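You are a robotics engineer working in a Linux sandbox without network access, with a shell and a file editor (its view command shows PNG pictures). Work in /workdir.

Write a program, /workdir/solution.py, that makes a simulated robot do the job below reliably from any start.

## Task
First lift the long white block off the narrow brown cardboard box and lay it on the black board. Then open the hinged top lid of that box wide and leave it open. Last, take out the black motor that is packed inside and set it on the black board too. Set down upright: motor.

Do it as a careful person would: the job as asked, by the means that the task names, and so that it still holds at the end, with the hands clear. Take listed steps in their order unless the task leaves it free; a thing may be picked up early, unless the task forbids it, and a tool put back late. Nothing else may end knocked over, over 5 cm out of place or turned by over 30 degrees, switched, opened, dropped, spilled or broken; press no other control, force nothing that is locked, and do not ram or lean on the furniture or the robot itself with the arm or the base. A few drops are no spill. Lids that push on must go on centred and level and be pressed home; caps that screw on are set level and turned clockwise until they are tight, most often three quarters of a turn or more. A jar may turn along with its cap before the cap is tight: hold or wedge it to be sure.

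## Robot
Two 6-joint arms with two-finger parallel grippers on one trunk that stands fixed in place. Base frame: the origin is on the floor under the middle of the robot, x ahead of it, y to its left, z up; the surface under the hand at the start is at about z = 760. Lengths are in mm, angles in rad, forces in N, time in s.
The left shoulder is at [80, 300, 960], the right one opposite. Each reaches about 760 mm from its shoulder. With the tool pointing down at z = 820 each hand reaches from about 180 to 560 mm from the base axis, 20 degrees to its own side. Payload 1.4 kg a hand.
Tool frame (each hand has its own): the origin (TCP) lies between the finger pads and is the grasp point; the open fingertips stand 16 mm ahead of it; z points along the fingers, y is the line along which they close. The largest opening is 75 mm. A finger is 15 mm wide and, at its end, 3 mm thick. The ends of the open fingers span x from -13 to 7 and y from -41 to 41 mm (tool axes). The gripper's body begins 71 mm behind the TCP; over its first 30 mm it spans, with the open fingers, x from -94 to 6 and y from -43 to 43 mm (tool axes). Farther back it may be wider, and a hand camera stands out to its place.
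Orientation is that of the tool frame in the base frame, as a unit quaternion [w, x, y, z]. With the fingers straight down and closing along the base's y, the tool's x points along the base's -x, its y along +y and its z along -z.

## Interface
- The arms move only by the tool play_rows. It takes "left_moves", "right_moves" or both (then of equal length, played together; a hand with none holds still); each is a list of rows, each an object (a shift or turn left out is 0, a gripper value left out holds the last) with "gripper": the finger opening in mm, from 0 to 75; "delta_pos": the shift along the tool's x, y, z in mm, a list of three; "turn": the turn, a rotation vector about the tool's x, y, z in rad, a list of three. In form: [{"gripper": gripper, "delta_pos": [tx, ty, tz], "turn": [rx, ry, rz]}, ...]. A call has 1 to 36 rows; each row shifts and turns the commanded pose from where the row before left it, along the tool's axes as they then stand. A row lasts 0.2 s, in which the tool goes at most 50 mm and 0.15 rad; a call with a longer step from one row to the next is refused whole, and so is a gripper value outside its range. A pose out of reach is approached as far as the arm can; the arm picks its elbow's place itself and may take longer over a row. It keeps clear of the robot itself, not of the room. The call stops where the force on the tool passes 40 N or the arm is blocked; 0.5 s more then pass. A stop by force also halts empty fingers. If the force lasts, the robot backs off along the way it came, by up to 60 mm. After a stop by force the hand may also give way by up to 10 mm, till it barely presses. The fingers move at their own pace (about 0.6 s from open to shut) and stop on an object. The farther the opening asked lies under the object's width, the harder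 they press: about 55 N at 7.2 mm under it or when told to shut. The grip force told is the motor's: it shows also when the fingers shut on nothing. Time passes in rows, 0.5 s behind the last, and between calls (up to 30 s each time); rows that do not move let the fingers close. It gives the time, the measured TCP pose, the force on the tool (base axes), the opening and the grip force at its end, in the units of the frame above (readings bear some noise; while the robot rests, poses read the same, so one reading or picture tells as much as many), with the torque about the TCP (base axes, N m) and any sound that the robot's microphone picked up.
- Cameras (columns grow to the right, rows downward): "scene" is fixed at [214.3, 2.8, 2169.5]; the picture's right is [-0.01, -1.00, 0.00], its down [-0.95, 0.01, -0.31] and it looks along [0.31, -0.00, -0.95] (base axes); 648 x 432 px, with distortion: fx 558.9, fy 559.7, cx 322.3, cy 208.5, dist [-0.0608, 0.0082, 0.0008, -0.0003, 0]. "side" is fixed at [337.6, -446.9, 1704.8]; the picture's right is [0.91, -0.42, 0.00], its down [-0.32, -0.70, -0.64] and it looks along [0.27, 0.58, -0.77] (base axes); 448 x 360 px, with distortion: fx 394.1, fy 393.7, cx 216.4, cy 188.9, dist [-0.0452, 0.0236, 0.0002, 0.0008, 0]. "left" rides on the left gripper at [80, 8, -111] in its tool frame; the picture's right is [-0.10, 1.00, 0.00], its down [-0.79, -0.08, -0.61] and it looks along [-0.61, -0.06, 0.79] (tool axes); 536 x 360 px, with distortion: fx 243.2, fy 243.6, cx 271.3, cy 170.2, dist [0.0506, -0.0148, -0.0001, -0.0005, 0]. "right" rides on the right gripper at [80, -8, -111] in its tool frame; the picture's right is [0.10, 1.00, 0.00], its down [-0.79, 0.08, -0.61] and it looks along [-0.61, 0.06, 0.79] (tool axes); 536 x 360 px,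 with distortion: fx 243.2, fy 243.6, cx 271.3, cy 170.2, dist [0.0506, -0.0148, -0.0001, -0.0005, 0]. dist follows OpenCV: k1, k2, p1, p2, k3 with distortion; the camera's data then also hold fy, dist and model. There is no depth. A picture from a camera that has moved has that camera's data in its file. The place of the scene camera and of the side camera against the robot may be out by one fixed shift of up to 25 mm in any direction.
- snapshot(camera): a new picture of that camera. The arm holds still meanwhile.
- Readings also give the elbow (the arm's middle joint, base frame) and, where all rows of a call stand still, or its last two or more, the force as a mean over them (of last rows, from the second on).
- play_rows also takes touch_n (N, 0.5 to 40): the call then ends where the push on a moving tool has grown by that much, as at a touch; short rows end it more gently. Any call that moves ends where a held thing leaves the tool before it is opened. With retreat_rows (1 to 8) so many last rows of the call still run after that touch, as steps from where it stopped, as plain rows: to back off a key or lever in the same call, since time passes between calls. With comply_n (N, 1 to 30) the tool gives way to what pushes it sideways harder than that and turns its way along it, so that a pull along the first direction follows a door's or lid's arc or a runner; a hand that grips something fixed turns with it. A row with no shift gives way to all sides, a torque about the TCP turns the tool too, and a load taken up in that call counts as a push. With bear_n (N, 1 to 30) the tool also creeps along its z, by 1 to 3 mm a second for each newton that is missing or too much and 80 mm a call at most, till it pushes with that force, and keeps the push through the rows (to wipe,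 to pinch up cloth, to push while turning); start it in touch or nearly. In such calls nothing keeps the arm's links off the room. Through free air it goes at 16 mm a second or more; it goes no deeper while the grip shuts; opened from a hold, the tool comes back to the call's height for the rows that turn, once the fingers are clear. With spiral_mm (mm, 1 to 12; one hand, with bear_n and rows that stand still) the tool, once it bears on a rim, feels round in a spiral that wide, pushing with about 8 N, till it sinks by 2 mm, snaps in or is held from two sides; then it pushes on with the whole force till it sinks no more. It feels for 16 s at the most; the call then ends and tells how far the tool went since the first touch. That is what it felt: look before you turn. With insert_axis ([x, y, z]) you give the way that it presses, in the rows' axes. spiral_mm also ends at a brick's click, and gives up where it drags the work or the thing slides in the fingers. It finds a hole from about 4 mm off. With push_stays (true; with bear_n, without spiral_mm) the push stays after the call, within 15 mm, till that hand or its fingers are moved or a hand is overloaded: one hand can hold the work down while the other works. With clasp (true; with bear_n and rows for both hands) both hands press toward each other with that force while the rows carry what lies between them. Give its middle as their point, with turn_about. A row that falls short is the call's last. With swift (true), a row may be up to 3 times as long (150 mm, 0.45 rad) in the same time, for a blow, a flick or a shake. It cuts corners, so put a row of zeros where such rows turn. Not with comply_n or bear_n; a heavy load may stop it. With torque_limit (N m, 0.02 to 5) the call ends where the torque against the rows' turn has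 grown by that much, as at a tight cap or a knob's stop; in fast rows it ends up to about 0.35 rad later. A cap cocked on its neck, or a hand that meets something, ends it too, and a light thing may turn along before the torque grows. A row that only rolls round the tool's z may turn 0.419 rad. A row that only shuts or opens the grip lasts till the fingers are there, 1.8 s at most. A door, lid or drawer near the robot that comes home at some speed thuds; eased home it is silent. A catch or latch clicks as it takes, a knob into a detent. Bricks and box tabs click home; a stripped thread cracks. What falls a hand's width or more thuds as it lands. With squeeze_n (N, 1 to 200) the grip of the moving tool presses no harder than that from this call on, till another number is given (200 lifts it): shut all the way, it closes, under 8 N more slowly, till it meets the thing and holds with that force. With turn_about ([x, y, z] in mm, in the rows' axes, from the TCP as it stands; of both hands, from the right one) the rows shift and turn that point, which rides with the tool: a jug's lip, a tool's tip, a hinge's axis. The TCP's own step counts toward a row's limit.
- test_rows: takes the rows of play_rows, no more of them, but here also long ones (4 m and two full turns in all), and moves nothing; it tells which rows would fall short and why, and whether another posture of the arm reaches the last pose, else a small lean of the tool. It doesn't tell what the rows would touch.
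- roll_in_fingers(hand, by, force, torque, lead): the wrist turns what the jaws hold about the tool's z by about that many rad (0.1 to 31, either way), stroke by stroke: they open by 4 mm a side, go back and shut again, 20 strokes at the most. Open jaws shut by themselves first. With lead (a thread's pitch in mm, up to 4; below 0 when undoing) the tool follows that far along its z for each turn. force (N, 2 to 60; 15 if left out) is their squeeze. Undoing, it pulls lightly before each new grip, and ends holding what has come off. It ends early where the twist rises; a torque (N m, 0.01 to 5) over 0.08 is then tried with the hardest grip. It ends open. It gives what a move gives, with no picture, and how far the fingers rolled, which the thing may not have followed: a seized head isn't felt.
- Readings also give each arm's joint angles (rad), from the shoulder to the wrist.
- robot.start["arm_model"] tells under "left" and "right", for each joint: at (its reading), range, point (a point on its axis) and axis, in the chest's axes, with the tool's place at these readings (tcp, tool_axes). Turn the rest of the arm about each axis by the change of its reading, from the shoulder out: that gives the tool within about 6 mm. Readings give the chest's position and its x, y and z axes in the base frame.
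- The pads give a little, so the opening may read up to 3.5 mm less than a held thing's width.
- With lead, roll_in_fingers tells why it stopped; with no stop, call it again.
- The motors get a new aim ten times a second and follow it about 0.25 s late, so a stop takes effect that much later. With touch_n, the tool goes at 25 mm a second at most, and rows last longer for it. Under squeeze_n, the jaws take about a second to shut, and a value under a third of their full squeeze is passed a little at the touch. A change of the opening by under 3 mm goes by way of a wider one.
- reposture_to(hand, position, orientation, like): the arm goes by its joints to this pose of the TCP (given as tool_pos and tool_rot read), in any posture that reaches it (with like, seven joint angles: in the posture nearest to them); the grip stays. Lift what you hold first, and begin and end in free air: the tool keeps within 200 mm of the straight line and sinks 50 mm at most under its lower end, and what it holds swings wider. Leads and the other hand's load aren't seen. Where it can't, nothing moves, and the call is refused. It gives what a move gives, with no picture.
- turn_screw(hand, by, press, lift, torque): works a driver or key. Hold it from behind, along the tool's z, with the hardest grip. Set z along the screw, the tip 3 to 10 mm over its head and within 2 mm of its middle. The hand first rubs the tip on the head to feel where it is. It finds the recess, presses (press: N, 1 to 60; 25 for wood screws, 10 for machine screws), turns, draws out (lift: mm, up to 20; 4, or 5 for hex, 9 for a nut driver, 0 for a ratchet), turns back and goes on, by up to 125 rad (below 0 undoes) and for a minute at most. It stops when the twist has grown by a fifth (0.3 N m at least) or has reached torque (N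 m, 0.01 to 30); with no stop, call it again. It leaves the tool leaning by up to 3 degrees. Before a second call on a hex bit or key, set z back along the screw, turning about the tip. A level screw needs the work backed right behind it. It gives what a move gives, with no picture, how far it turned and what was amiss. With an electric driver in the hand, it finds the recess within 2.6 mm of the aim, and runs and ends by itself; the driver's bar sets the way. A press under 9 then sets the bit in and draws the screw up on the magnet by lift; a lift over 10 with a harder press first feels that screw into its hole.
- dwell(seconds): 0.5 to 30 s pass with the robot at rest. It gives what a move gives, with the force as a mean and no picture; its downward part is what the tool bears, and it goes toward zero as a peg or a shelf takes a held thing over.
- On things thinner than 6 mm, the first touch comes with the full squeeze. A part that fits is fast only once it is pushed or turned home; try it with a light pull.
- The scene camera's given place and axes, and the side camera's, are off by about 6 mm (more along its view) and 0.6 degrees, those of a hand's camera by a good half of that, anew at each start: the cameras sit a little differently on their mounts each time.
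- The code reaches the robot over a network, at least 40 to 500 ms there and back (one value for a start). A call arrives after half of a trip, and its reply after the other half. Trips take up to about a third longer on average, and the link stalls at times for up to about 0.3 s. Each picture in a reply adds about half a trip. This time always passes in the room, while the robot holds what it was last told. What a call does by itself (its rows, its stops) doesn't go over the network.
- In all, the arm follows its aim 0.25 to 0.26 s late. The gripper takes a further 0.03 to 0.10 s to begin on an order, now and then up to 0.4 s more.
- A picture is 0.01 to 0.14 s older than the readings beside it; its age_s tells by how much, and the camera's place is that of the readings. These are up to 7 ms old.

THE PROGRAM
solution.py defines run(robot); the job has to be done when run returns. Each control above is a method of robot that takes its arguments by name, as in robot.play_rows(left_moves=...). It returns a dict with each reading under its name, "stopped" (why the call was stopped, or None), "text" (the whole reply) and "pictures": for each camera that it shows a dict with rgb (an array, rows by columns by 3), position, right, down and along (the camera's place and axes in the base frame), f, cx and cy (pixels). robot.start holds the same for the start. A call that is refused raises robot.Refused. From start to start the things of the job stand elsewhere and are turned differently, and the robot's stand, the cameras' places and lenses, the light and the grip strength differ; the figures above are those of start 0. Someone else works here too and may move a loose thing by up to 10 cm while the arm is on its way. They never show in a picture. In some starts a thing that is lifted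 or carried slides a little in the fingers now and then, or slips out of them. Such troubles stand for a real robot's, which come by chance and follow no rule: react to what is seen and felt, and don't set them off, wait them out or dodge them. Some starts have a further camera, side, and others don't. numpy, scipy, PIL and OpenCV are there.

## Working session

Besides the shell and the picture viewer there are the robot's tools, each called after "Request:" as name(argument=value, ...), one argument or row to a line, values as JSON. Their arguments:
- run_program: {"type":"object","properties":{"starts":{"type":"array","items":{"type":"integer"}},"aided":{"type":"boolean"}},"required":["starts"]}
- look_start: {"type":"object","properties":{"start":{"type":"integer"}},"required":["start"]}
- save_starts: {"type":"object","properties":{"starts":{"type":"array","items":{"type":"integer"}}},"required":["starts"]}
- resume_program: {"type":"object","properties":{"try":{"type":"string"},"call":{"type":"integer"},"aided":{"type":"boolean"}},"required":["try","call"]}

Start 0 reads:
time: 0.0
left_tool_pos: [398.3, 300.1, 885.9]
left_tool_rot: [0.004, 0.004, 1.0, 0.006]
left_ft_force: [0.3, -0.3, -0.1]
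left_moment: [-0.02, -0.07, 0.01]
left_opening: 75.0
left_grasp_force: 0.1
left_joint angles: [0.005, 0.464, 0.0, 1.627, 1.044, 1.583, -0.003]
left_elbow: [197.6, 300.1, 1196.1]
right_tool_pos: [397.4, -298.6, 884.4]
right_tool_rot: [0.001, -0.002, 1.0, 0.003]
right_ft_force: [0.3, -0.2, 0.4]
right_moment: [0.0, -0.02, 0.02]
right_opening: 75.2
right_grasp_force: 0.1
right_joint angles: [0.002, 0.466, 0.0, 1.63, 1.044, 1.566, -0.003]
right_elbow: [199.2, -301.3, 1194.5]
chest position: [0.1, -0.0, 960.3]
chest axes: [[1.0, 0.0, 0.0], [0.0, 1.0, 0.0], [0.0, 0.0, 1.0]]
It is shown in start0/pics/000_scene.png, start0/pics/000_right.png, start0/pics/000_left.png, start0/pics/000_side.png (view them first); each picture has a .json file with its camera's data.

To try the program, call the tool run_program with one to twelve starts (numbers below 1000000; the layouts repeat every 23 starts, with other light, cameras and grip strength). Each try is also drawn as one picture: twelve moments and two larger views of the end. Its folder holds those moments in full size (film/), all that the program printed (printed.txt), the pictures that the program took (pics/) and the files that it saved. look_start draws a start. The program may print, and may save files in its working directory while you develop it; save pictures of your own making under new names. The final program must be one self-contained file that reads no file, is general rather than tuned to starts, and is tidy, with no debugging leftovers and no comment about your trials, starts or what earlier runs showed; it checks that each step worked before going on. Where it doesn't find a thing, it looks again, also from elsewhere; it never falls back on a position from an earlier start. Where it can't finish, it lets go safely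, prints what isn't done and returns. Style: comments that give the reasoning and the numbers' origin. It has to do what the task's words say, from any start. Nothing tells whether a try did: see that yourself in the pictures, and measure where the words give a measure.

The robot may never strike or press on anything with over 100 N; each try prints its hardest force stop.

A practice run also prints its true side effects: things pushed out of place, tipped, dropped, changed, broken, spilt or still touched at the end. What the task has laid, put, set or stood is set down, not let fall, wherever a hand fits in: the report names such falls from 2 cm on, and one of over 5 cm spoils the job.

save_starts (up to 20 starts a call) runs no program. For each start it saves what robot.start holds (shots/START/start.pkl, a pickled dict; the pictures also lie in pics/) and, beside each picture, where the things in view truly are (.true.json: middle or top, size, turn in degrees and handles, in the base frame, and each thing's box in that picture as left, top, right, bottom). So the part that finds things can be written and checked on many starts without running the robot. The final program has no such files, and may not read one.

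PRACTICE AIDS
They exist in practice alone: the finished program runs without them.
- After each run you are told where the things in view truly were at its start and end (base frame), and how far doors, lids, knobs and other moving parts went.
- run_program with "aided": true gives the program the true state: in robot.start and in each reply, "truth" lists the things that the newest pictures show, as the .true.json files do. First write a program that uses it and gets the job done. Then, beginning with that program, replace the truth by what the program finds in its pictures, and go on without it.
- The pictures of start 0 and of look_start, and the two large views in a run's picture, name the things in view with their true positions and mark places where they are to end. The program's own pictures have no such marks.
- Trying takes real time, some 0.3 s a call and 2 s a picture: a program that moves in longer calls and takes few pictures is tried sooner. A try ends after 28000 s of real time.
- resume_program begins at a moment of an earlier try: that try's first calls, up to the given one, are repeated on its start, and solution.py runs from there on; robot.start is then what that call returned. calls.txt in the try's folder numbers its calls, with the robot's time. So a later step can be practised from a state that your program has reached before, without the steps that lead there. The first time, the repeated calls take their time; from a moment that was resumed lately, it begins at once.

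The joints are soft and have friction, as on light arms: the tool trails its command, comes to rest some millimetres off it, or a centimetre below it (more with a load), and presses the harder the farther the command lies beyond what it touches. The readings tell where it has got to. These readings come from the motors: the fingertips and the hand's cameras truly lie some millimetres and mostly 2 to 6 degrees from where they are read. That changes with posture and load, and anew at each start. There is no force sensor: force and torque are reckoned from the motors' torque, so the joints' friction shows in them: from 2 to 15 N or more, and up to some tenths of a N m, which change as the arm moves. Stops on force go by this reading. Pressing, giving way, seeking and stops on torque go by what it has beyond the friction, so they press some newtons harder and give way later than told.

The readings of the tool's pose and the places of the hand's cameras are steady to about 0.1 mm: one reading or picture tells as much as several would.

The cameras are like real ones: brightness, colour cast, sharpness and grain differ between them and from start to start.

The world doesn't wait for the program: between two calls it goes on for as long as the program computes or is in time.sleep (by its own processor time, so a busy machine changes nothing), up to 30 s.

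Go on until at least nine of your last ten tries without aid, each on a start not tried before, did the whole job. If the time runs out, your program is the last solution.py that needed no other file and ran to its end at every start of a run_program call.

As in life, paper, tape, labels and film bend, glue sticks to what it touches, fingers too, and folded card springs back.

```bash
cd /workdir; ls -laR . | head -50; cat start0/pics/*.json; python3 -V; nproc; free -g
```

```text
.:
total 16
drwxr-xr-x  4 agent agent 4096 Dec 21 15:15 .
drwxr-xr-x 22 root  root  4096 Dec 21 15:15 ..
drwxr-xr-x  2 agent agent 4096 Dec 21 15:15 pics
drwxr-xr-x  3 agent agent 4096 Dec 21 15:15 start0

./pics:
total 8
drwxr-xr-x 2 agent agent 4096 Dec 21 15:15 .
drwxr-xr-x 4 agent agent 4096 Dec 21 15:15 ..

./start0:
total 12
drwxr-xr-x 3 agent agent 4096 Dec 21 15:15 .
drwxr-xr-x 4 agent agent 4096 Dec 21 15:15 ..
drwxr-xr-x 2 agent agent 4096 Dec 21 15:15 pics

./start0/pics:
total 1140
drwxr-xr-x 2 agent agent   4096 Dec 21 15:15 .
drwxr-xr-x 3 agent agent   4096 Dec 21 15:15 ..
-rw-r--r-- 1 agent agent    275 Jan  1  1970 000_left.json
-rw-r--r-- 1 agent agent 240641 Jan  1  1970 000_left.png
-rw-r--r-- 1 agent agent    275 Jan  1  1970 000_right.json
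-rw-r--r-- 1 agent agent 247162 Jan  1  1970 000_right.png
-rw-r--r-- 1 agent agent    272 Jan  1  1970 000_scene.json
-rw-r--r-- 1 agent agent 407881 Jan  1  1970 000_scene.png
-rw-r--r-- 1 agent agent    273 Jan  1  1970 000_side.json
-rw-r--r-- 1 agent agent 237625 Jan  1  1970 000_side.png
{"position": [316.6, 307.6, 996.5], "right": [0.1051, 0.9943, 0.013], "down": [0.7816, -0.0907, 0.6171], "along": [0.6148, -0.0548, -0.7867], "f": 243.2, "cx": 271.3, "cy": 170.2, "fy": 243.6, "dist": [0.0506, -0.0148, -0.0001, -0.0005, 0], "model": "radial", "age_s": 0.135}{"position": [316.7, -307.3, 994.6], "right": [-0.1028, 0.9947, 0.0062], "down": [0.7849, 0.0773, 0.6149], "along": [0.6111, 0.068, -0.7886], "f": 243.2, "cx": 271.3, "cy": 170.2, "fy": 243.6, "dist": [0.0506, -0.0148, -0.0001, -0.0005, 0], "model": "radial", "age_s": 0.108}{"position": [214.3, 2.8, 2169.5], "right": [-0.0102, -0.9999, 0.0], "down": [-0.9507, 0.0097, -0.3101], "along": [0.31, -0.0032, -0.9507], "f": 558.9, "cx": 322.3, "cy": 208.5, "fy": 559.7, "dist": [-0.0608, 0.0082, 0.0008, -0.0003, 0], "model": "radial", "age_s": 0.127}{"position": [337.6, -446.9, 1704.8], "right": [0.9082, -0.4185, 0.0], "down": [-0.323, -0.7008, -0.636], "along": [0.2662, 0.5776, -0.7717], "f": 394.1, "cx": 216.4, "cy": 188.9, "fy": 393.7, "dist": [-0.0452, 0.0236, 0.0002, 0.0008, 0], "model": "radial", "age_s": 0.123}Python 3.13.15
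2
               total        used        free      shared  buff/cache   available
Mem:               3           0           3           0           0           3
Swap:              0           0           0
```

View /workdir/start0/pics/000_scene.png

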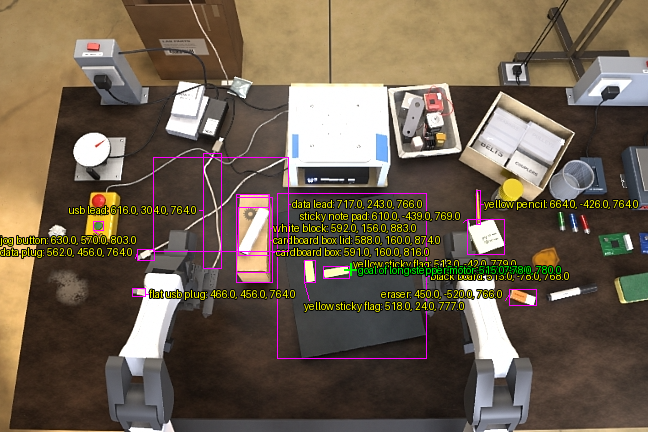

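View /workdir/start0/pics/000_right.png

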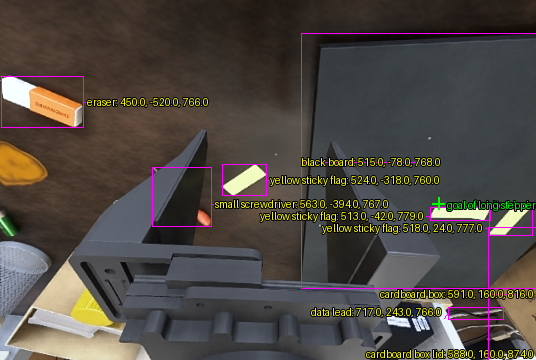

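View /workdir/start0/pics/000_left.png

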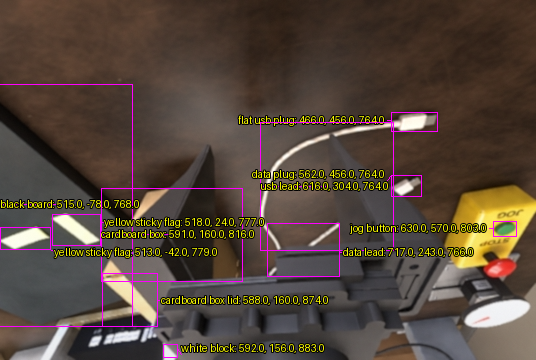

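View /workdir/start0/pics/000_side.png

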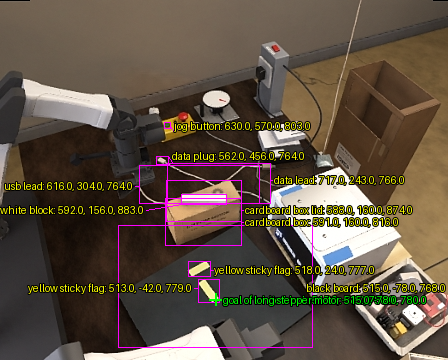

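Request:
save_starts(
  starts=[0,1,2,3,4,5,6,7,8,9,10,11,12,13,14,15,16,17,18,19],
)

```text
shots/0: start.pkl, pics/000_scene.true.json, pics/000_right.true.json, pics/000_left.true.json, pics/000_side.true.json
shots/1: start.pkl, pics/000_scene.true.json, pics/000_right.true.json, pics/000_left.true.json, pics/000_side.true.json
shots/2: start.pkl, pics/000_scene.true.json, pics/000_right.true.json, pics/000_left.true.json, pics/000_side.true.json
shots/3: start.pkl, pics/000_scene.true.json, pics/000_right.true.json, pics/000_left.true.json, pics/000_side.true.json
shots/4: start.pkl, pics/000_scene.true.json, pics/000_right.true.json, pics/000_left.true.json, pics/000_side.true.json
shots/5: start.pkl, pics/000_scene.true.json, pics/000_right.true.json, pics/000_left.true.json, pics/000_side.true.json
shots/6: start.pkl, pics/000_scene.true.json, pics/000_right.true.json, pics/000_left.true.json, pics/000_side.true.json
shots/7: start.pkl, pics/000_scene.true.json, pics/000_right.true.json, pics/000_left.true.json, pics/000_side.true.json
shots/8: start.pkl, pics/000_scene.true.json, pics/000_right.true.json, pics/000_left.true.json, pics/000_side.true.json
shots/9: start.pkl, pics/000_scene.true.json, pics/000_right.true.json, pics/000_left.true.json, pics/000_side.true.json
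shots/10: start.pkl, pics/000_scene.true.json, pics/000_right.true.json, pics/000_left.true.json, pics/000_side.true.json
shots/11: start.pkl, pics/000_scene.true.json, pics/000_right.true.json, pics/000_left.true.json, pics/000_side.true.json
shots/12: start.pkl, pics/000_scene.true.json, pics/000_right.true.json, pics/000_left.true.json, pics/000_side.true.json
shots/13: start.pkl, pics/000_scene.true.json, pics/000_right.true.json, pics/000_left.true.json, pics/000_side.true.json
shots/14: start.pkl, pics/000_scene.true.json, pics/000_right.true.json, pics/000_left.true.json, pics/000_side.true.json
shots/15: start.pkl, pics/000_scene.true.json, pics/000_right.true.json, pics/000_left.true.json, pics/000_side.true.json
shots/16: start.pkl, pics/000_scene.true.json, pics/000_right.true.json, pics/000_left.true.json, pics/000_side.true.json
shots/17: start.pkl, pics/000_scene.true.json, pics/000_right.true.json, pics/000_left.true.json, pics/000_side.true.json
shots/18: start.pkl, pics/000_scene.true.json, pics/000_right.true.json, pics/000_left.true.json, pics/000_side.true.json
shots/19: start.pkl, pics/000_scene.true.json, pics/000_right.true.json, pics/000_left.true.json, pics/000_side.true.json
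```

Request:
save_starts(
  starts=[20,21,22,23,24,25,26,27,28,29,30,31,32,33,34,35,36,37,38,39],
)

```text
shots/20: start.pkl, pics/000_scene.true.json, pics/000_right.true.json, pics/000_left.true.json, pics/000_side.true.json
shots/21: start.pkl, pics/000_scene.true.json, pics/000_right.true.json, pics/000_left.true.json, pics/000_side.true.json
shots/22: start.pkl, pics/000_scene.true.json, pics/000_right.true.json, pics/000_left.true.json, pics/000_side.true.json
shots/23: start.pkl, pics/000_scene.true.json, pics/000_right.true.json, pics/000_left.true.json, pics/000_side.true.json
shots/24: start.pkl, pics/000_scene.true.json, pics/000_right.true.json, pics/000_left.true.json, pics/000_side.true.json
shots/25: start.pkl, pics/000_scene.true.json, pics/000_right.true.json, pics/000_left.true.json, pics/000_side.true.json
shots/26: start.pkl, pics/000_scene.true.json, pics/000_right.true.json, pics/000_left.true.json, pics/000_side.true.json
shots/27: start.pkl, pics/000_scene.true.json, pics/000_right.true.json, pics/000_left.true.json, pics/000_side.true.json
shots/28: start.pkl, pics/000_scene.true.json, pics/000_right.true.json, pics/000_left.true.json, pics/000_side.true.json
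shots/29: start.pkl, pics/000_scene.true.json, pics/000_right.true.json, pics/000_left.true.json, pics/000_side.true.json
shots/30: start.pkl, pics/000_scene.true.json, pics/000_right.true.json, pics/000_left.true.json, pics/000_side.true.json
shots/31: start.pkl, pics/000_scene.true.json, pics/000_right.true.json, pics/000_left.true.json, pics/000_side.true.json
shots/32: start.pkl, pics/000_scene.true.json, pics/000_right.true.json, pics/000_left.true.json, pics/000_side.true.json
shots/33: start.pkl, pics/000_scene.true.json, pics/000_right.true.json, pics/000_left.true.json, pics/000_side.true.json
shots/34: start.pkl, pics/000_scene.true.json, pics/000_right.true.json, pics/000_left.true.json, pics/000_side.true.json
shots/35: start.pkl, pics/000_scene.true.json, pics/000_right.true.json, pics/000_left.true.json, pics/000_side.true.json
shots/36: start.pkl, pics/000_scene.true.json, pics/000_right.true.json, pics/000_left.true.json, pics/000_side.true.json
shots/37: start.pkl, pics/000_scene.true.json, pics/000_right.true.json, pics/000_left.true.json, pics/000_side.true.json
shots/38: start.pkl, pics/000_scene.true.json, pics/000_right.true.json, pics/000_left.true.json, pics/000_side.true.json
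shots/39: start.pkl, pics/000_scene.true.json, pics/000_right.true.json, pics/000_left.true.json, pics/000_side.true.json
```

```bash
cd /workdir; ls shots/0/pics; cat shots/0/pics/000_scene.true.json; echo; python3 -c "
import pickle
s=pickle.load(open('shots/0/start.pkl','rb'))
for k,v in s.items():
    if k=='pictures':
        for c,p in v.items(): print(c,{a:(b if a!='rgb' else b.shape) for a,b in p.items()})
    else: print(k,repr(v))
"
```

```text
000_left.json
000_left.png
000_left.true.json
000_right.json
000_right.png
000_right.true.json
000_scene.json
000_scene.png
000_scene.true.json
000_side.json
000_side.png
000_side.true.json
{"time_s": 0.0, "things": [{"name": "white block", "centre": [592.0, 156.0, 883.0], "corners": [[650.0, 143.0, 883.0], [544.0, 191.0, 883.0], [534.0, 169.0, 883.0], [640.0, 121.0, 883.0]], "top_z": 891.0, "box": [238, 207, 269, 255]}, {"name": "black board", "centre": [515.0, -78.0, 768.0], "size": [378.0, 312.0, 17.0], "yaw": -170.0, "tilt": 0, "foot_top_z": [760.0, 777.0], "box": [277, 193, 426, 358]}, {"name": "cardboard box lid", "centre": [588.0, 160.0, 874.0], "handles": [[498.0, 160.0, 874.0]], "moves": "turns", "axis": [0.0, 1.0, 0.0], "pivot": [689.0, 160.0, 874.0], "now": -0.0, "shut_open": [0.0, 150.0], "box": [236, 194, 269, 272]}, {"name": "yellow sticky flag", "centre": [524.0, -318.0, 760.0], "size": [59.0, 21.0, 0.0], "yaw": 138.0, "tilt": 0, "foot_top_z": [760.0, 760.0]}, {"name": "flat usb plug", "centre": [466.0, 456.0, 764.0], "size": [16.0, 37.0, 9.0], "yaw": -5.0, "tilt": 0, "foot_top_z": [760.0, 769.0], "box": [132, 288, 145, 296]}, {"name": "small screwdriver", "centre": [563.0, -394.0, 767.0], "size": [14.0, 112.0, 14.0], "yaw": -53.0, "tilt": 4, "foot_top_z": [758.0, 775.0]}, {"name": "usb lead", "centre":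 [616.0, 304.0, 764.0], "corners": [[853.0, 287.0, 766.0], [464.0, 436.0, 764.0], [471.0, 321.0, 762.0], [853.0, 287.0, 766.0]], "top_z": 771.0, "box": [203, 153, 221, 268]}, {"name": "cardboard box", "centre": [591.0, 160.0, 816.0], "size": [71.0, 196.0, 113.0], "yaw": 90.0, "tilt": 0, "foot_top_z": [760.0, 873.0], "box": [236, 197, 272, 282]}, {"name": "data plug", "centre": [562.0, 456.0, 764.0], "size": [16.0, 37.0, 9.0], "yaw": 30.0, "tilt": 0, "foot_top_z": [760.0, 769.0], "box": [137, 249, 154, 260]}, {"name": "eraser", "centre": [450.0, -520.0, 766.0], "size": [62.0, 22.0, 12.0], "yaw": -110.0, "tilt": 0, "foot_top_z": [760.0, 772.0], "box": [509, 289, 536, 305]}, {"name": "sticky note pad", "centre": [610.0, -439.0, 769.0], "size": [76.0, 76.0, 7.0], "yaw": -70.0, "tilt": 6, "foot_top_z": [760.0, 778.0], "box": [467, 219, 504, 254]}, {"name": "yellow sticky flag", "centre": [513.0, -42.0, 779.0], "size": [63.0, 20.0, 4.0], "yaw": 101.0, "tilt": 0, "foot_top_z": [776.0, 782.0], "box": [323, 266, 349, 278]}, {"name": "yellow pencil", "centre": [664.0, -426.0, 764.0], "size": [8.0, 167.0, 7.0], "yaw": -92.0, "tilt": 0, "foot_top_z": [760.0, 767.0], "box": [476, 190, 480, 224]}, {"name": "yellow sticky flag", "centre": [518.0, 24.0, 777.0], "size": [56.0, 21.0, 0.0], "yaw": 8.0, "tilt": 0, "foot_top_z": [777.0, 777.0], "box": [304, 260, 315, 282]}, {"name": "data lead", "centre": [717.0, 243.0, 766.0], "corners": [[827.0, 38.0, 784.0], [572.0, 438.0, 764.0], [572.0, 438.0, 764.0], [827.0, 38.0, 784.0]], "top_z": 784.0, "box": [153, 157, 288, 251]}, {"name": "jog button", "centre": [630.0, 570.0, 803.0], "handles": [[630.0, 570.0, 806.0]], "moves": "slides", "axis": [0.0, 0.0, -1.0], "now": -0.0, "shut_open": [0.0, 3.0], "box": [93, 221, 103, 230]}]}
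stopped None
text 'time: 0.0\nleft_tool_pos: [398.3, 300.1, 885.9]\nleft_tool_rot: [0.004, 0.004, 1.0, 0.006]\nleft_ft_force: [0.3, -0.3, -0.1]\nleft_moment: [-0.02, -0.07, 0.01]\nleft_opening: 75.0\nleft_grasp_force: 0.1\nleft_joint angles: [0.005, 0.464, 0.0, 1.627, 1.044, 1.583, -0.003]\nleft_elbow: [197.6, 300.1, 1196.1]\nright_tool_pos: [397.4, -298.6, 884.4]\nright_tool_rot: [0.001, -0.002, 1.0, 0.003]\nright_ft_force: [0.3, -0.2, 0.4]\nright_moment: [0.0, -0.02, 0.02]\nright_opening: 75.2\nright_grasp_force: 0.1\nright_joint angles: [0.002, 0.466, 0.0, 1.63, 1.044, 1.566, -0.003]\nright_elbow: [199.2, -301.3, 1194.5]\nchest position: [0.1, -0.0, 960.3]\nchest axes: [[1.0, 0.0, 0.0], [0.0, 1.0, 0.0], [0.0, 0.0, 1.0]]'
time 0.0
left_tool_pos [398.3, 300.1, 885.9]
left_tool_rot [0.004, 0.004, 1.0, 0.006]
left_ft_force [0.3, -0.3, -0.1]
left_moment [-0.02, -0.07, 0.01]
left_opening 75.0
left_grasp_force 0.1
left_joint angles [0.005, 0.464, 0.0, 1.627, 1.044, 1.583, -0.003]
left_elbow [197.6, 300.1, 1196.1]
right_tool_pos [397.4, -298.6, 884.4]
right_tool_rot [0.001, -0.002, 1.0, 0.003]
right_ft_force [0.3, -0.2, 0.4]
right_moment [0.0, -0.02, 0.02]
right_opening 75.2
right_grasp_force 0.1
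right_joint angles [0.002, 0.466, 0.0, 1.63, 1.044, 1.566, -0.003]
right_elbow [199.2, -301.3, 1194.5]
chest position [0.1, -0.0, 960.3]
chest axes [[1.0, 0.0, 0.0], [0.0, 1.0, 0.0], [0.0, 0.0, 1.0]]
scene {'position': array([ 214.3,    2.8, 2169.5]), 'right': array([-0.0102, -0.9999,  0.    ]), 'down': array([-0.9507,  0.0097, -0.3101]), 'along': array([ 0.31  , -0.0032, -0.9507]), 'f': 558.9, 'cx': 322.3, 'cy': 208.5, 'fy': 559.7, 'dist': array([-0.0608,  0.0082,  0.0008, -0.0003,  0.    ]), 'model': 'radial', 'age_s': 0.127, 'rgb': (432, 648, 3)}
right {'position': array([ 316.7, -307.3,  994.6]), 'right': array([-0.1028,  0.9947,  0.0062]), 'down': array([0.7849, 0.0773, 0.6149]), 'along': array([ 0.6111,  0.068 , -0.7886]), 'f': 243.2, 'cx': 271.3, 'cy': 170.2, 'fy': 243.6, 'dist': array([ 0.0506, -0.0148, -0.0001, -0.0005,  0.    ]), 'model': 'radial', 'age_s': 0.108, 'rgb': (360, 536, 3)}
left {'position': array([316.6, 307.6, 996.5]), 'right': array([0.1051, 0.9943, 0.013 ]), 'down': array([ 0.7816, -0.0907,  0.6171]), 'along': array([ 0.6148, -0.0548, -0.7867]), 'f': 243.2, 'cx': 271.3, 'cy': 170.2, 'fy': 243.6, 'dist': array([ 0.0506, -0.0148, -0.0001, -0.0005,  0.    ]), 'model': 'radial', 'age_s': 0.135, 'rgb': (360, 536, 3)}
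side {'position': array([ 337.6, -446.9, 1704.8]), 'right': array([ 0.9082, -0.4185,  0.    ]), 'down': array([-0.323 , -0.7008, -0.636 ]), 'along': array([ 0.2662,  0.5776, -0.7717]), 'f': 394.1, 'cx': 216.4, 'cy': 188.9, 'fy': 393.7, 'dist': array([-0.0452,  0.0236,  0.0002,  0.0008,  0.    ]), 'model': 'radial', 'age_s': 0.123, 'rgb': (360, 448, 3)}
arm_model {'left': {'at': [0.00541, 0.46338, 0.0, 1.62717, 1.04406, 1.58214, -0.00279], 'range': [[-2.58309, 3.01942], [-1.53589, 2.05949], [0.0, 0.0], [0.03491, 3.05433], [-1.53589, 1.53589], [0.03491, 3.10669], [-2.05949, 2.05949]], 'point': [[60.0, 300.0, -40.9], [80.0, 299.9, 0.0], [80.0, 299.9, 0.0], [198.0, 299.2, 236.2], [440.4, 297.9, 166.5], [480.4, 297.7, 92.8], [441.2, 298.3, 57.2]], 'axis': [[0.0, 0.0, -1.0], [0.0054, 1.0, 0.0], [0.0, 0.0, 0.0], [0.0054, 1.0, 0.0], [0.0054, 1.0, 0.0], [1.0, -0.0054, 0.0068], [-0.0069, -0.0113, 0.9999]], 'slides': [False, False, False, False, False, False, False], 'tcp': [398.1, 300.2, -74.1], 'tool_axes': [[-0.9999, 0.0083, -0.0068], [0.0082, 0.9999, 0.0114], [0.0069, 0.0113, -0.9999]]}, 'right': {'at': [0.00227, 0.46688, 0.0, 1.62979, 1.04283, 1.56521, -0.00297], 'range': [[-2.58309, 3.01942], [-1.53589, 2.05949], [0.0, 0.0], [0.03491, 3.05433], [-1.53589, 1.53589], [0.03491, 3.10669], [-2.05949, 2.05949]], 'point': [[60.0, -300.0, -40.9], [80.0, -299.9, 0.0], [80.0, -299.9, 0.0], [198.8, -299.7, 235.8], [440.8, -299.1, 164.7], [480.5, -299.1, 90.8], [441.1, -299.0, 55.4]], 'axis': [[0.0, 0.0, 1.0], [-0.0022, 1.0, 0.0], [0.0, 0.0, 0.0], [-0.0022, 1.0, 0.0], [-0.0022, 1.0, 0.0], [-1.0, -0.0022, -0.0021], [0.002, 0.0056, -1.0]], 'slides': [False, False, False, False, False, False, False], 'tcp': [397.3, -298.5, -75.7], 'tool_axes': [[-1.0, -0.0051, -0.0021], [-0.0051, 1.0, 0.0056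], [0.002, 0.0056, -1.0]]}}
```

```bash
cd /workdir; cat > tool_list.py <<'E'
import json,pickle,sys
for s in range(40):
    t=json.load(open(f'shots/{s}/pics/000_scene.true.json'))['things']
    d={}
    for x in t: d.setdefault(x['name'],x)
    st=pickle.load(open(f'shots/{s}/start.pkl','rb'))
    b=d['cardboard box'];l=d['cardboard box lid'];w=d['white block'];k=d['black board']
    print(s,'box',b['centre'],b['size'],b['yaw'],'| lid h',l['handles'],l['pivot'],l['shut_open'],'| board',k['centre'],k['size'],k['yaw'])
    print('    blk',w.get('centre'),w.get('corners'),w.get('size'),w.get('yaw'),w.get('top_z'), list(st['pictures']), st['pictures']['scene']['position'], st['chest position'],st['left_tool_pos'])
E
python3 tool_list.py
```

```text
0 box [591.0, 160.0, 816.0] [71.0, 196.0, 113.0] 90.0 | lid h [[498.0, 160.0, 874.0]] [689.0, 160.0, 874.0] [0.0, 150.0] | board [515.0, -78.0, 768.0] [378.0, 312.0, 17.0] -170.0
    blk [592.0, 156.0, 883.0] [[650.0, 143.0, 883.0], [544.0, 191.0, 883.0], [534.0, 169.0, 883.0], [640.0, 121.0, 883.0]] None None 891.0 ['scene', 'right', 'left', 'side'] [ 214.3    2.8 2169.5] [0.1, -0.0, 960.3] [398.3, 300.1, 885.9]
1 box [591.0, 160.0, 816.0] [71.0, 196.0, 113.0] 90.0 | lid h [[498.0, 160.0, 874.0]] [689.0, 160.0, 874.0] [0.0, 150.0] | board [492.0, -98.0, 768.0] [378.0, 312.0, 17.0] -96.0
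    blk [613.0, 160.0, 883.0] [[672.0, 148.0, 883.0], [671.0, 172.0, 883.0], [554.0, 171.0, 883.0], [554.0, 147.0, 883.0]] None None 891.0 ['scene', 'right', 'left', 'side'] [ 244.6    7.3 1820.9] [-0.3, 0.0, 960.1] [399.0, 299.5, 885.8]
2 box [591.0, 160.0, 816.0] [71.0, 196.0, 113.0] 90.0 | lid h [[498.0, 160.0, 874.0]] [689.0, 160.0, 874.0] [0.0, 150.0] | board [584.0, -76.0, 768.0] [378.0, 312.0, 17.0] -92.0
    blk [617.0, 151.0, 883.0] [[677.0, 152.0, 883.0], [672.0, 175.0, 883.0], [557.0, 150.0, 883.0], [562.0, 127.0, 883.0]] None None 891.0 ['scene', 'right', 'left', 'side'] [ 346.8  -36.2 1829.6] [-0.0, -0.1, 960.0] [399.3, 299.5, 885.4]
3 box [591.0, 160.0, 816.0] [71.0, 196.0, 113.0] 90.0 | lid h [[498.0, 160.0, 874.0]] [689.0, 160.0, 874.0] [0.0, 150.0] | board [492.0, -97.0, 768.0] [378.0, 312.0, 17.0] -3.0
    blk [579.0, 170.0, 883.0] [[638.0, 178.0, 883.0], [630.0, 201.0, 883.0], [520.0, 162.0, 883.0], [528.0, 139.0, 883.0]] None None 891.0 ['scene', 'right', 'left', 'side'] [ 664.9  134.5 1833.3] [-0.1, -0.0, 960.2] [393.9, 300.2, 891.5]
4 box [591.0, 210.0, 816.0] [71.0, 196.0, 113.0] 90.0 | lid h [[498.0, 210.0, 874.0]] [689.0, 210.0, 874.0] [0.0, 150.0] | board [503.0, -85.0, 769.0] [378.0, 312.0, 17.0] -17.0
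    blk [586.0, 191.0, 883.0] [[645.0, 183.0, 883.0], [644.0, 207.0, 883.0], [527.0, 199.0, 883.0], [528.0, 175.0, 883.0]] None None 891.0 ['scene', 'right', 'left', 'side'] [ 286.3  -75.2 2211.8] [-0.0, -0.1, 960.0] [399.6, 298.7, 885.0]
5 box [591.0, 210.0, 816.0] [71.0, 196.0, 113.0] 90.0 | lid h [[498.0, 210.0, 874.0]] [689.0, 210.0, 874.0] [0.0, 150.0] | board [584.0, -26.0, 768.0] [378.0, 312.0, 17.0] -92.0
    blk [582.0, 208.0, 883.0] [[640.0, 193.0, 883.0], [535.0, 245.0, 883.0], [524.0, 223.0, 883.0], [629.0, 171.0, 883.0]] None None 891.0 ['scene', 'right', 'left', 'side'] [ 841.1 -182.6 1781.7] [-0.1, 0.0, 960.0] [397.0, 301.1, 885.3]
6 box [591.0, 160.0, 816.0] [71.0, 196.0, 113.0] 90.0 | lid h [[498.0, 160.0, 874.0]] [689.0, 160.0, 874.0] [0.0, 150.0] | board [506.0, -157.0, 769.0] [378.0, 312.0, 17.0] 7.0
    blk [603.0, 141.0, 883.0] [[663.0, 146.0, 883.0], [546.0, 160.0, 883.0], [543.0, 136.0, 883.0], [660.0, 122.0, 883.0]] None None 891.0 ['scene', 'right', 'left', 'side'] [ 606.2  242.4 1854.9] [-0.1, -0.0, 960.0] [397.1, 299.1, 884.7]
7 box [591.0, 160.0, 816.0] [71.0, 196.0, 113.0] 90.0 | lid h [[498.0, 160.0, 874.0]] [689.0, 160.0, 874.0] [0.0, 150.0] | board [545.0, -146.0, 769.0] [378.0, 312.0, 17.0] 91.0
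    blk [606.0, 141.0, 883.0] [[666.0, 146.0, 883.0], [549.0, 159.0, 883.0], [546.0, 136.0, 883.0], [663.0, 122.0, 883.0]] None None 891.0 ['scene', 'right', 'left', 'side'] [ 270.3 -162.2 1824.7] [0.0, 0.1, 960.1] [396.9, 299.4, 885.1]
8 box [591.0, 160.0, 816.0] [71.0, 196.0, 113.0] 90.0 | lid h [[498.0, 160.0, 874.0]] [689.0, 160.0, 874.0] [0.0, 150.0] | board [532.0, -131.0, 769.0] [378.0, 312.0, 17.0] 81.0
    blk [634.0, 151.0, 883.0] [[692.0, 164.0, 883.0], [683.0, 186.0, 883.0], [576.0, 138.0, 883.0], [585.0, 116.0, 883.0]] None None 891.0 ['scene', 'right', 'left', 'side'] [ 500.6  -61.4 1894.1] [-0.1, -0.0, 960.1] [397.0, 299.9, 884.7]
9 box [591.0, 160.0, 816.0] [71.0, 196.0, 113.0] 90.0 | lid h [[498.0, 160.0, 874.0]] [689.0, 160.0, 874.0] [0.0, 150.0] | board [584.0, -76.0, 768.0] [378.0, 312.0, 17.0] -92.0
    blk [568.0, 152.0, 883.0] [[627.0, 161.0, 883.0], [510.0, 167.0, 883.0], [509.0, 143.0, 883.0], [626.0, 137.0, 883.0]] None None 891.0 ['scene', 'right', 'left', 'side'] [ 382.4 -193.1 1820.3] [0.1, 0.1, 960.1] [396.9, 300.3, 884.9]
10 box [591.0, 160.0, 816.0] [71.0, 196.0, 113.0] 90.0 | lid h [[498.0, 160.0, 874.0]] [689.0, 160.0, 874.0] [0.0, 150.0] | board [529.0, -151.0, 769.0] [378.0, 312.0, 17.0] 176.0
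    blk [635.0, 158.0, 883.0] [[695.0, 164.0, 883.0], [578.0, 176.0, 883.0], [575.0, 152.0, 883.0], [692.0, 140.0, 883.0]] None None 891.0 ['scene', 'right', 'left', 'side'] [ 272.5   11.3 1846.6] [-0.0, 0.0, 959.9] [397.5, 297.6, 885.1]
11 box [591.0, 160.0, 816.0] [71.0, 196.0, 113.0] 90.0 | lid h [[498.0, 160.0, 874.0]] [689.0, 160.0, 874.0] [0.0, 150.0] | board [584.0, -76.0, 768.0] [378.0, 312.0, 17.0] -92.0
    blk [558.0, 172.0, 883.0] [[617.0, 181.0, 883.0], [500.0, 187.0, 883.0], [499.0, 163.0, 883.0], [616.0, 157.0, 883.0]] None None 891.0 ['scene', 'right', 'left', 'side'] [ 319.2  -16.  1829.2] [0.0, -0.1, 959.9] [398.0, 298.5, 885.1]
12 box [591.0, 160.0, 816.0] [71.0, 196.0, 113.0] 90.0 | lid h [[498.0, 160.0, 874.0]] [689.0, 160.0, 874.0] [0.0, 150.0] | board [487.0, -99.0, 768.0] [378.0, 312.0, 17.0] 87.0
    blk [613.0, 160.0, 883.0] [[672.0, 148.0, 883.0], [671.0, 172.0, 883.0], [554.0, 171.0, 883.0], [554.0, 147.0, 883.0]] None None 891.0 ['scene', 'right', 'left', 'side'] [ 582.4  221.4 1832.1] [0.2, -0.0, 959.8] [393.7, 298.7, 893.7]
13 box [591.0, 210.0, 816.0] [71.0, 196.0, 113.0] 90.0 | lid h [[498.0, 210.0, 874.0]] [689.0, 210.0, 874.0] [0.0, 150.0] | board [542.0, -65.0, 769.0] [378.0, 312.0, 17.0] -102.0
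    blk [583.0, 214.0, 883.0] [[641.0, 201.0, 883.0], [642.0, 225.0, 883.0], [525.0, 227.0, 883.0], [524.0, 203.0, 883.0]] None None 891.0 ['scene', 'right', 'left', 'side'] [ 581.8  115.9 1866.9] [0.1, -0.3, 960.0] [397.3, 299.7, 885.1]
14 box [591.0, 160.0, 816.0] [71.0, 196.0, 113.0] 90.0 | lid h [[498.0, 160.0, 874.0]] [689.0, 160.0, 874.0] [0.0, 150.0] | board [453.0, -123.0, 768.0] [378.0, 312.0, 17.0] 177.0
    blk [590.0, 160.0, 883.0] [[647.0, 141.0, 883.0], [545.0, 200.0, 883.0], [533.0, 179.0, 883.0], [635.0, 120.0, 883.0]] None None 891.0 ['scene', 'right', 'left', 'side'] [ 454.8  286.4 1819.2] [-0.1, -0.0, 960.0] [395.8, 297.5, 886.3]
15 box [591.0, 160.0, 816.0] [71.0, 196.0, 113.0] 90.0 | lid h [[498.0, 160.0, 874.0]] [689.0, 160.0, 874.0] [0.0, 150.0] | board [491.0, -84.0, 768.0] [378.0, 312.0, 17.0] -169.0
    blk [574.0, 157.0, 883.0] [[633.0, 165.0, 883.0], [516.0, 174.0, 883.0], [515.0, 149.0, 883.0], [632.0, 140.0, 883.0]] None None 891.0 ['scene', 'right', 'left', 'side'] [ 328.6 -134.7 1831.8] [-0.0, -0.0, 959.9] [399.3, 303.3, 884.9]
16 box [591.0, 210.0, 816.0] [71.0, 196.0, 113.0] 90.0 | lid h [[498.0, 210.0, 874.0]] [689.0, 210.0, 874.0] [0.0, 150.0] | board [482.0, -68.0, 769.0] [378.0, 312.0, 17.0] 105.0
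    blk [633.0, 207.0, 883.0] [[690.0, 226.0, 883.0], [678.0, 247.0, 883.0], [576.0, 188.0, 883.0], [588.0, 167.0, 883.0]] None None 891.0 ['scene', 'right', 'left', 'side'] [ 286.3 -145.8 1830.2] [-0.2, -0.1, 960.0] [396.5, 299.7, 885.0]
17 box [591.0, 160.0, 816.0] [71.0, 196.0, 113.0] 90.0 | lid h [[498.0, 160.0, 874.0]] [689.0, 160.0, 874.0] [0.0, 150.0] | board [584.0, -76.0, 768.0] [378.0, 312.0, 17.0] -92.0
    blk [623.0, 152.0, 883.0] [[683.0, 146.0, 883.0], [680.0, 170.0, 883.0], [563.0, 158.0, 883.0], [566.0, 134.0, 883.0]] None None 891.0 ['scene', 'right', 'left', 'side'] [ 315.4  -77.4 1814.1] [-0.0, -0.1, 960.0] [393.5, 297.5, 887.5]
18 box [591.0, 210.0, 816.0] [71.0, 196.0, 113.0] 90.0 | lid h [[498.0, 210.0, 874.0]] [689.0, 210.0, 874.0] [0.0, 150.0] | board [473.0, -71.0, 768.0] [378.0, 312.0, 17.0] 175.0
    blk [564.0, 228.0, 883.0] [[623.0, 220.0, 883.0], [622.0, 244.0, 883.0], [505.0, 237.0, 883.0], [506.0, 212.0, 883.0]] None None 891.0 ['scene', 'right', 'left', 'side'] [ 403.7  -17.5 1873. ] [-0.0, 0.1, 960.1] [399.4, 299.3, 884.8]
19 box [591.0, 210.0, 816.0] [71.0, 196.0, 113.0] 90.0 | lid h [[498.0, 210.0, 874.0]] [689.0, 210.0, 874.0] [0.0, 150.0] | board [584.0, -26.0, 768.0] [378.0, 312.0, 17.0] -92.0
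    blk [604.0, 214.0, 883.0] [[662.0, 201.0, 883.0], [556.0, 249.0, 883.0], [546.0, 227.0, 883.0], [652.0, 179.0, 883.0]] None None 891.0 ['scene', 'right', 'left', 'side'] [ 767.2  196.4 1799.3] [0.2, 0.0, 960.0] [397.7, 302.6, 881.2]
20 box [591.0, 160.0, 816.0] [71.0, 196.0, 113.0] 90.0 | lid h [[498.0, 160.0, 874.0]] [689.0, 160.0, 874.0] [0.0, 150.0] | board [547.0, -113.0, 768.0] [378.0, 312.0, 17.0] 179.0
    blk [613.0, 160.0, 883.0] [[672.0, 148.0, 883.0], [671.0, 172.0, 883.0], [554.0, 171.0, 883.0], [554.0, 147.0, 883.0]] None None 891.0 ['scene', 'right', 'left', 'side'] [ 589.9 -179.7 1847.1] [0.1, 0.1, 960.0] [398.1, 297.6, 885.4]
21 box [591.0, 160.0, 816.0] [71.0, 196.0, 113.0] 90.0 | lid h [[498.0, 160.0, 874.0]] [689.0, 160.0, 874.0] [0.0, 150.0] | board [493.0, -116.0, 769.0] [378.0, 312.0, 17.0] -98.0
    blk [613.0, 160.0, 883.0] [[672.0, 148.0, 883.0], [671.0, 172.0, 883.0], [554.0, 171.0, 883.0], [554.0, 147.0, 883.0]] None None 891.0 ['scene', 'right', 'left', 'side'] [ 368.3  115.4 1855.1] [0.0, 0.0, 959.9] [398.6, 297.7, 886.7]
22 box [591.0, 160.0, 816.0] [71.0, 196.0, 113.0] 90.0 | lid h [[498.0, 160.0, 874.0]] [689.0, 160.0, 874.0] [0.0, 150.0] | board [507.0, -84.0, 768.0] [378.0, 312.0, 17.0] -1.0
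    blk [622.0, 146.0, 883.0] [[681.0, 139.0, 883.0], [570.0, 176.0, 883.0], [563.0, 153.0, 883.0], [674.0, 116.0, 883.0]] None None 891.0 ['scene', 'right', 'left', 'side'] [ 353.    -4.9 1826.4] [0.1, 0.1, 960.0] [397.8, 302.6, 885.6]
23 box [591.0, 160.0, 816.0] [71.0, 196.0, 113.0] 90.0 | lid h [[498.0, 160.0, 874.0]] [689.0, 160.0, 874.0] [0.0, 150.0] | board [515.0, -78.0, 768.0] [378.0, 312.0, 17.0] -170.0
    blk [592.0, 156.0, 883.0] [[650.0, 143.0, 883.0], [544.0, 191.0, 883.0], [534.0, 169.0, 883.0], [640.0, 121.0, 883.0]] None None 891.0 ['scene', 'right', 'left', 'side'] [ 258.5  -55.1 1813.4] [-0.1, -0.1, 960.1] [397.9, 300.7, 887.6]
24 box [591.0, 160.0, 816.0] [71.0, 196.0, 113.0] 90.0 | lid h [[498.0, 160.0, 874.0]] [689.0, 160.0, 874.0] [0.0, 150.0] | board [492.0, -98.0, 768.0] [378.0, 312.0, 17.0] -96.0
    blk [613.0, 160.0, 883.0] [[672.0, 148.0, 883.0], [671.0, 172.0, 883.0], [554.0, 171.0, 883.0], [554.0, 147.0, 883.0]] None None 891.0 ['scene', 'right', 'left', 'side'] [ 473.9  109.6 1864.6] [-0.0, -0.2, 960.2] [398.6, 301.8, 885.7]
25 box [591.0, 160.0, 816.0] [71.0, 196.0, 113.0] 90.0 | lid h [[498.0, 160.0, 874.0]] [689.0, 160.0, 874.0] [0.0, 150.0] | board [584.0, -76.0, 768.0] [378.0, 312.0, 17.0] -92.0
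    blk [617.0, 151.0, 883.0] [[677.0, 152.0, 883.0], [672.0, 175.0, 883.0], [557.0, 150.0, 883.0], [562.0, 127.0, 883.0]] None None 891.0 ['scene', 'right', 'left', 'side'] [ 664.7  307.6 1796.1] [-0.1, -0.1, 959.9] [400.1, 297.5, 885.6]
26 box [591.0, 160.0, 816.0] [71.0, 196.0, 113.0] 90.0 | lid h [[498.0, 160.0, 874.0]] [689.0, 160.0, 874.0] [0.0, 150.0] | board [492.0, -97.0, 768.0] [378.0, 312.0, 17.0] -3.0
    blk [579.0, 170.0, 883.0] [[638.0, 178.0, 883.0], [630.0, 201.0, 883.0], [520.0, 162.0, 883.0], [528.0, 139.0, 883.0]] None None 891.0 ['scene', 'right', 'left', 'side'] [ 565.7  -85.7 1850.5] [-0.1, -0.2, 960.0] [393.6, 302.5, 891.3]
27 box [591.0, 210.0, 816.0] [71.0, 196.0, 113.0] 90.0 | lid h [[498.0, 210.0, 874.0]] [689.0, 210.0, 874.0] [0.0, 150.0] | board [503.0, -85.0, 769.0] [378.0, 312.0, 17.0] -17.0
    blk [586.0, 191.0, 883.0] [[645.0, 183.0, 883.0], [644.0, 207.0, 883.0], [527.0, 199.0, 883.0], [528.0, 175.0, 883.0]] None None 891.0 ['scene', 'right', 'left', 'side'] [ 486.5  207.7 1863.8] [-0.1, -0.2, 959.9] [399.6, 299.4, 885.0]
28 box [591.0, 210.0, 816.0] [71.0, 196.0, 113.0] 90.0 | lid h [[498.0, 210.0, 874.0]] [689.0, 210.0, 874.0] [0.0, 150.0] | board [584.0, -26.0, 768.0] [378.0, 312.0, 17.0] -92.0
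    blk [582.0, 208.0, 883.0] [[640.0, 193.0, 883.0], [535.0, 245.0, 883.0], [524.0, 223.0, 883.0], [629.0, 171.0, 883.0]] None None 891.0 ['scene', 'right', 'left', 'side'] [ 473.6   15.5 1839. ] [0.1, 0.0, 959.9] [397.2, 301.0, 885.8]
29 box [591.0, 160.0, 816.0] [71.0, 196.0, 113.0] 90.0 | lid h [[498.0, 160.0, 874.0]] [689.0, 160.0, 874.0] [0.0, 150.0] | board [506.0, -157.0, 769.0] [378.0, 312.0, 17.0] 7.0
    blk [603.0, 141.0, 883.0] [[663.0, 146.0, 883.0], [546.0, 160.0, 883.0], [543.0, 136.0, 883.0], [660.0, 122.0, 883.0]] None None 891.0 ['scene', 'right', 'left', 'side'] [ 304.3   62.7 1861.5] [-0.0, 0.1, 959.8] [397.0, 301.1, 885.0]
30 box [591.0, 160.0, 816.0] [71.0, 196.0, 113.0] 90.0 | lid h [[498.0, 160.0, 874.0]] [689.0, 160.0, 874.0] [0.0, 150.0] | board [545.0, -146.0, 769.0] [378.0, 312.0, 17.0] 91.0
    blk [606.0, 141.0, 883.0] [[666.0, 146.0, 883.0], [549.0, 159.0, 883.0], [546.0, 136.0, 883.0], [663.0, 122.0, 883.0]] None None 891.0 ['scene', 'right', 'left', 'side'] [ 534.6  228.4 1851.8] [-0.1, 0.0, 960.1] [396.9, 299.9, 885.1]
31 box [591.0, 160.0, 816.0] [71.0, 196.0, 113.0] 90.0 | lid h [[498.0, 160.0, 874.0]] [689.0, 160.0, 874.0] [0.0, 150.0] | board [532.0, -131.0, 769.0] [378.0, 312.0, 17.0] 81.0
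    blk [634.0, 151.0, 883.0] [[692.0, 164.0, 883.0], [683.0, 186.0, 883.0], [576.0, 138.0, 883.0], [585.0, 116.0, 883.0]] None None 891.0 ['scene', 'right', 'left', 'side'] [ 687.6  294.7 1824.4] [-0.3, 0.1, 960.1] [397.3, 298.4, 885.3]
32 box [591.0, 160.0, 816.0] [71.0, 196.0, 113.0] 90.0 | lid h [[498.0, 160.0, 874.0]] [689.0, 160.0, 874.0] [0.0, 150.0] | board [584.0, -76.0, 768.0] [378.0, 312.0, 17.0] -92.0
    blk [568.0, 152.0, 883.0] [[627.0, 161.0, 883.0], [510.0, 167.0, 883.0], [509.0, 143.0, 883.0], [626.0, 137.0, 883.0]] None None 891.0 ['scene', 'right', 'left', 'side'] [ 900.7    7.4 1800. ] [-0.1, 0.2, 960.1] [396.7, 300.6, 884.5]
33 box [591.0, 160.0, 816.0] [71.0, 196.0, 113.0] 90.0 | lid h [[498.0, 160.0, 874.0]] [689.0, 160.0, 874.0] [0.0, 150.0] | board [529.0, -151.0, 769.0] [378.0, 312.0, 17.0] 176.0
    blk [635.0, 158.0, 883.0] [[695.0, 164.0, 883.0], [578.0, 176.0, 883.0], [575.0, 152.0, 883.0], [692.0, 140.0, 883.0]] None None 891.0 ['scene', 'right', 'left', 'side'] [ 140.2  -33.6 2171.8] [-0.0, -0.0, 959.9] [397.5, 299.5, 885.0]
34 box [591.0, 160.0, 816.0] [71.0, 196.0, 113.0] 90.0 | lid h [[498.0, 160.0, 874.0]] [689.0, 160.0, 874.0] [0.0, 150.0] | board [584.0, -76.0, 768.0] [378.0, 312.0, 17.0] -92.0
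    blk [558.0, 172.0, 883.0] [[617.0, 181.0, 883.0], [500.0, 187.0, 883.0], [499.0, 163.0, 883.0], [616.0, 157.0, 883.0]] None None 891.0 ['scene', 'right', 'left', 'side'] [ 760.6 -209.4 1817.7] [-0.0, 0.1, 960.0] [398.1, 299.0, 885.4]
35 box [591.0, 160.0, 816.0] [71.0, 196.0, 113.0] 90.0 | lid h [[498.0, 160.0, 874.0]] [689.0, 160.0, 874.0] [0.0, 150.0] | board [487.0, -99.0, 768.0] [378.0, 312.0, 17.0] 87.0
    blk [613.0, 160.0, 883.0] [[672.0, 148.0, 883.0], [671.0, 172.0, 883.0], [554.0, 171.0, 883.0], [554.0, 147.0, 883.0]] None None 891.0 ['scene', 'right', 'left', 'side'] [ 668.   -26.7 1855.2] [-0.1, 0.1, 960.0] [393.3, 302.1, 892.4]
36 box [591.0, 210.0, 816.0] [71.0, 196.0, 113.0] 90.0 | lid h [[498.0, 210.0, 874.0]] [689.0, 210.0, 874.0] [0.0, 150.0] | board [542.0, -65.0, 769.0] [378.0, 312.0, 17.0] -102.0
    blk [583.0, 214.0, 883.0] [[641.0, 201.0, 883.0], [642.0, 225.0, 883.0], [525.0, 227.0, 883.0], [524.0, 203.0, 883.0]] None None 891.0 ['scene', 'right', 'left', 'side'] [ 639.6  178.9 1854.1] [-0.0, -0.1, 960.1] [397.4, 302.8, 885.6]
37 box [591.0, 160.0, 816.0] [71.0, 196.0, 113.0] 90.0 | lid h [[498.0, 160.0, 874.0]] [689.0, 160.0, 874.0] [0.0, 150.0] | board [453.0, -123.0, 768.0] [378.0, 312.0, 17.0] 177.0
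    blk [590.0, 160.0, 883.0] [[647.0, 141.0, 883.0], [545.0, 200.0, 883.0], [533.0, 179.0, 883.0], [635.0, 120.0, 883.0]] None None 891.0 ['scene', 'right', 'left', 'side'] [ 643.4  177.5 1844.9] [-0.1, -0.0, 960.1] [396.2, 302.6, 886.7]
38 box [591.0, 160.0, 816.0] [71.0, 196.0, 113.0] 90.0 | lid h [[498.0, 160.0, 874.0]] [689.0, 160.0, 874.0] [0.0, 150.0] | board [491.0, -84.0, 768.0] [378.0, 312.0, 17.0] -169.0
    blk [574.0, 157.0, 883.0] [[633.0, 165.0, 883.0], [516.0, 174.0, 883.0], [515.0, 149.0, 883.0], [632.0, 140.0, 883.0]] None None 891.0 ['scene', 'right', 'left', 'side'] [ 399.1  -86.4 1849.9] [-0.2, 0.1, 959.8] [399.3, 297.2, 886.0]
39 box [591.0, 210.0, 816.0] [71.0, 196.0, 113.0] 90.0 | lid h [[498.0, 210.0, 874.0]] [689.0, 210.0, 874.0] [0.0, 150.0] | board [482.0, -68.0, 769.0] [378.0, 312.0, 17.0] 105.0
    blk [633.0, 207.0, 883.0] [[690.0, 226.0, 883.0], [678.0, 247.0, 883.0], [576.0, 188.0, 883.0], [588.0, 167.0, 883.0]] None None 891.0 ['scene', 'right', 'left', 'side'] [ 423.    60.5 1869.9] [-0.4, -0.2, 959.9] [396.5, 303.0, 885.4]
```

```bash
cd /workdir; mkdir -p v; python3 -c "
import pickle,cv2,numpy as np
ims=[]
for s in range(12):
    st=pickle.load(open(f'shots/{s}/start.pkl','rb'))
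    ims.append(st['pictures']['scene']['rgb'][:,:,::-1])
print([i.shape for i in ims])
cv2.imwrite('v/a.png',np.vstack([np.hstack(ims[i:i+3]) for i in (0,3,6,9)]))
st=pickle.load(open(f'shots/0/start.pkl','rb'))
a=cv2.resize(st['pictures']['scene']['rgb'][170:370,200:450,::-1],None,fx=4,fy=4,interpolation=cv2.INTER_CUBIC)
b=cv2.resize(st['pictures']['side']['rgb'][150:350,100:300,::-1],None,fx=4,fy=4,interpolation=cv2.INTER_CUBIC)
cv2.imwrite('v/b.png',np.hstack([a,b]))
"
```

```text
[(432, 648, 3), (432, 648, 3), (432, 648, 3), (432, 648, 3), (432, 648, 3), (432, 648, 3), (432, 648, 3), (432, 648, 3), (432, 648, 3), (432, 648, 3), (432, 648, 3), (432, 648, 3)]
```

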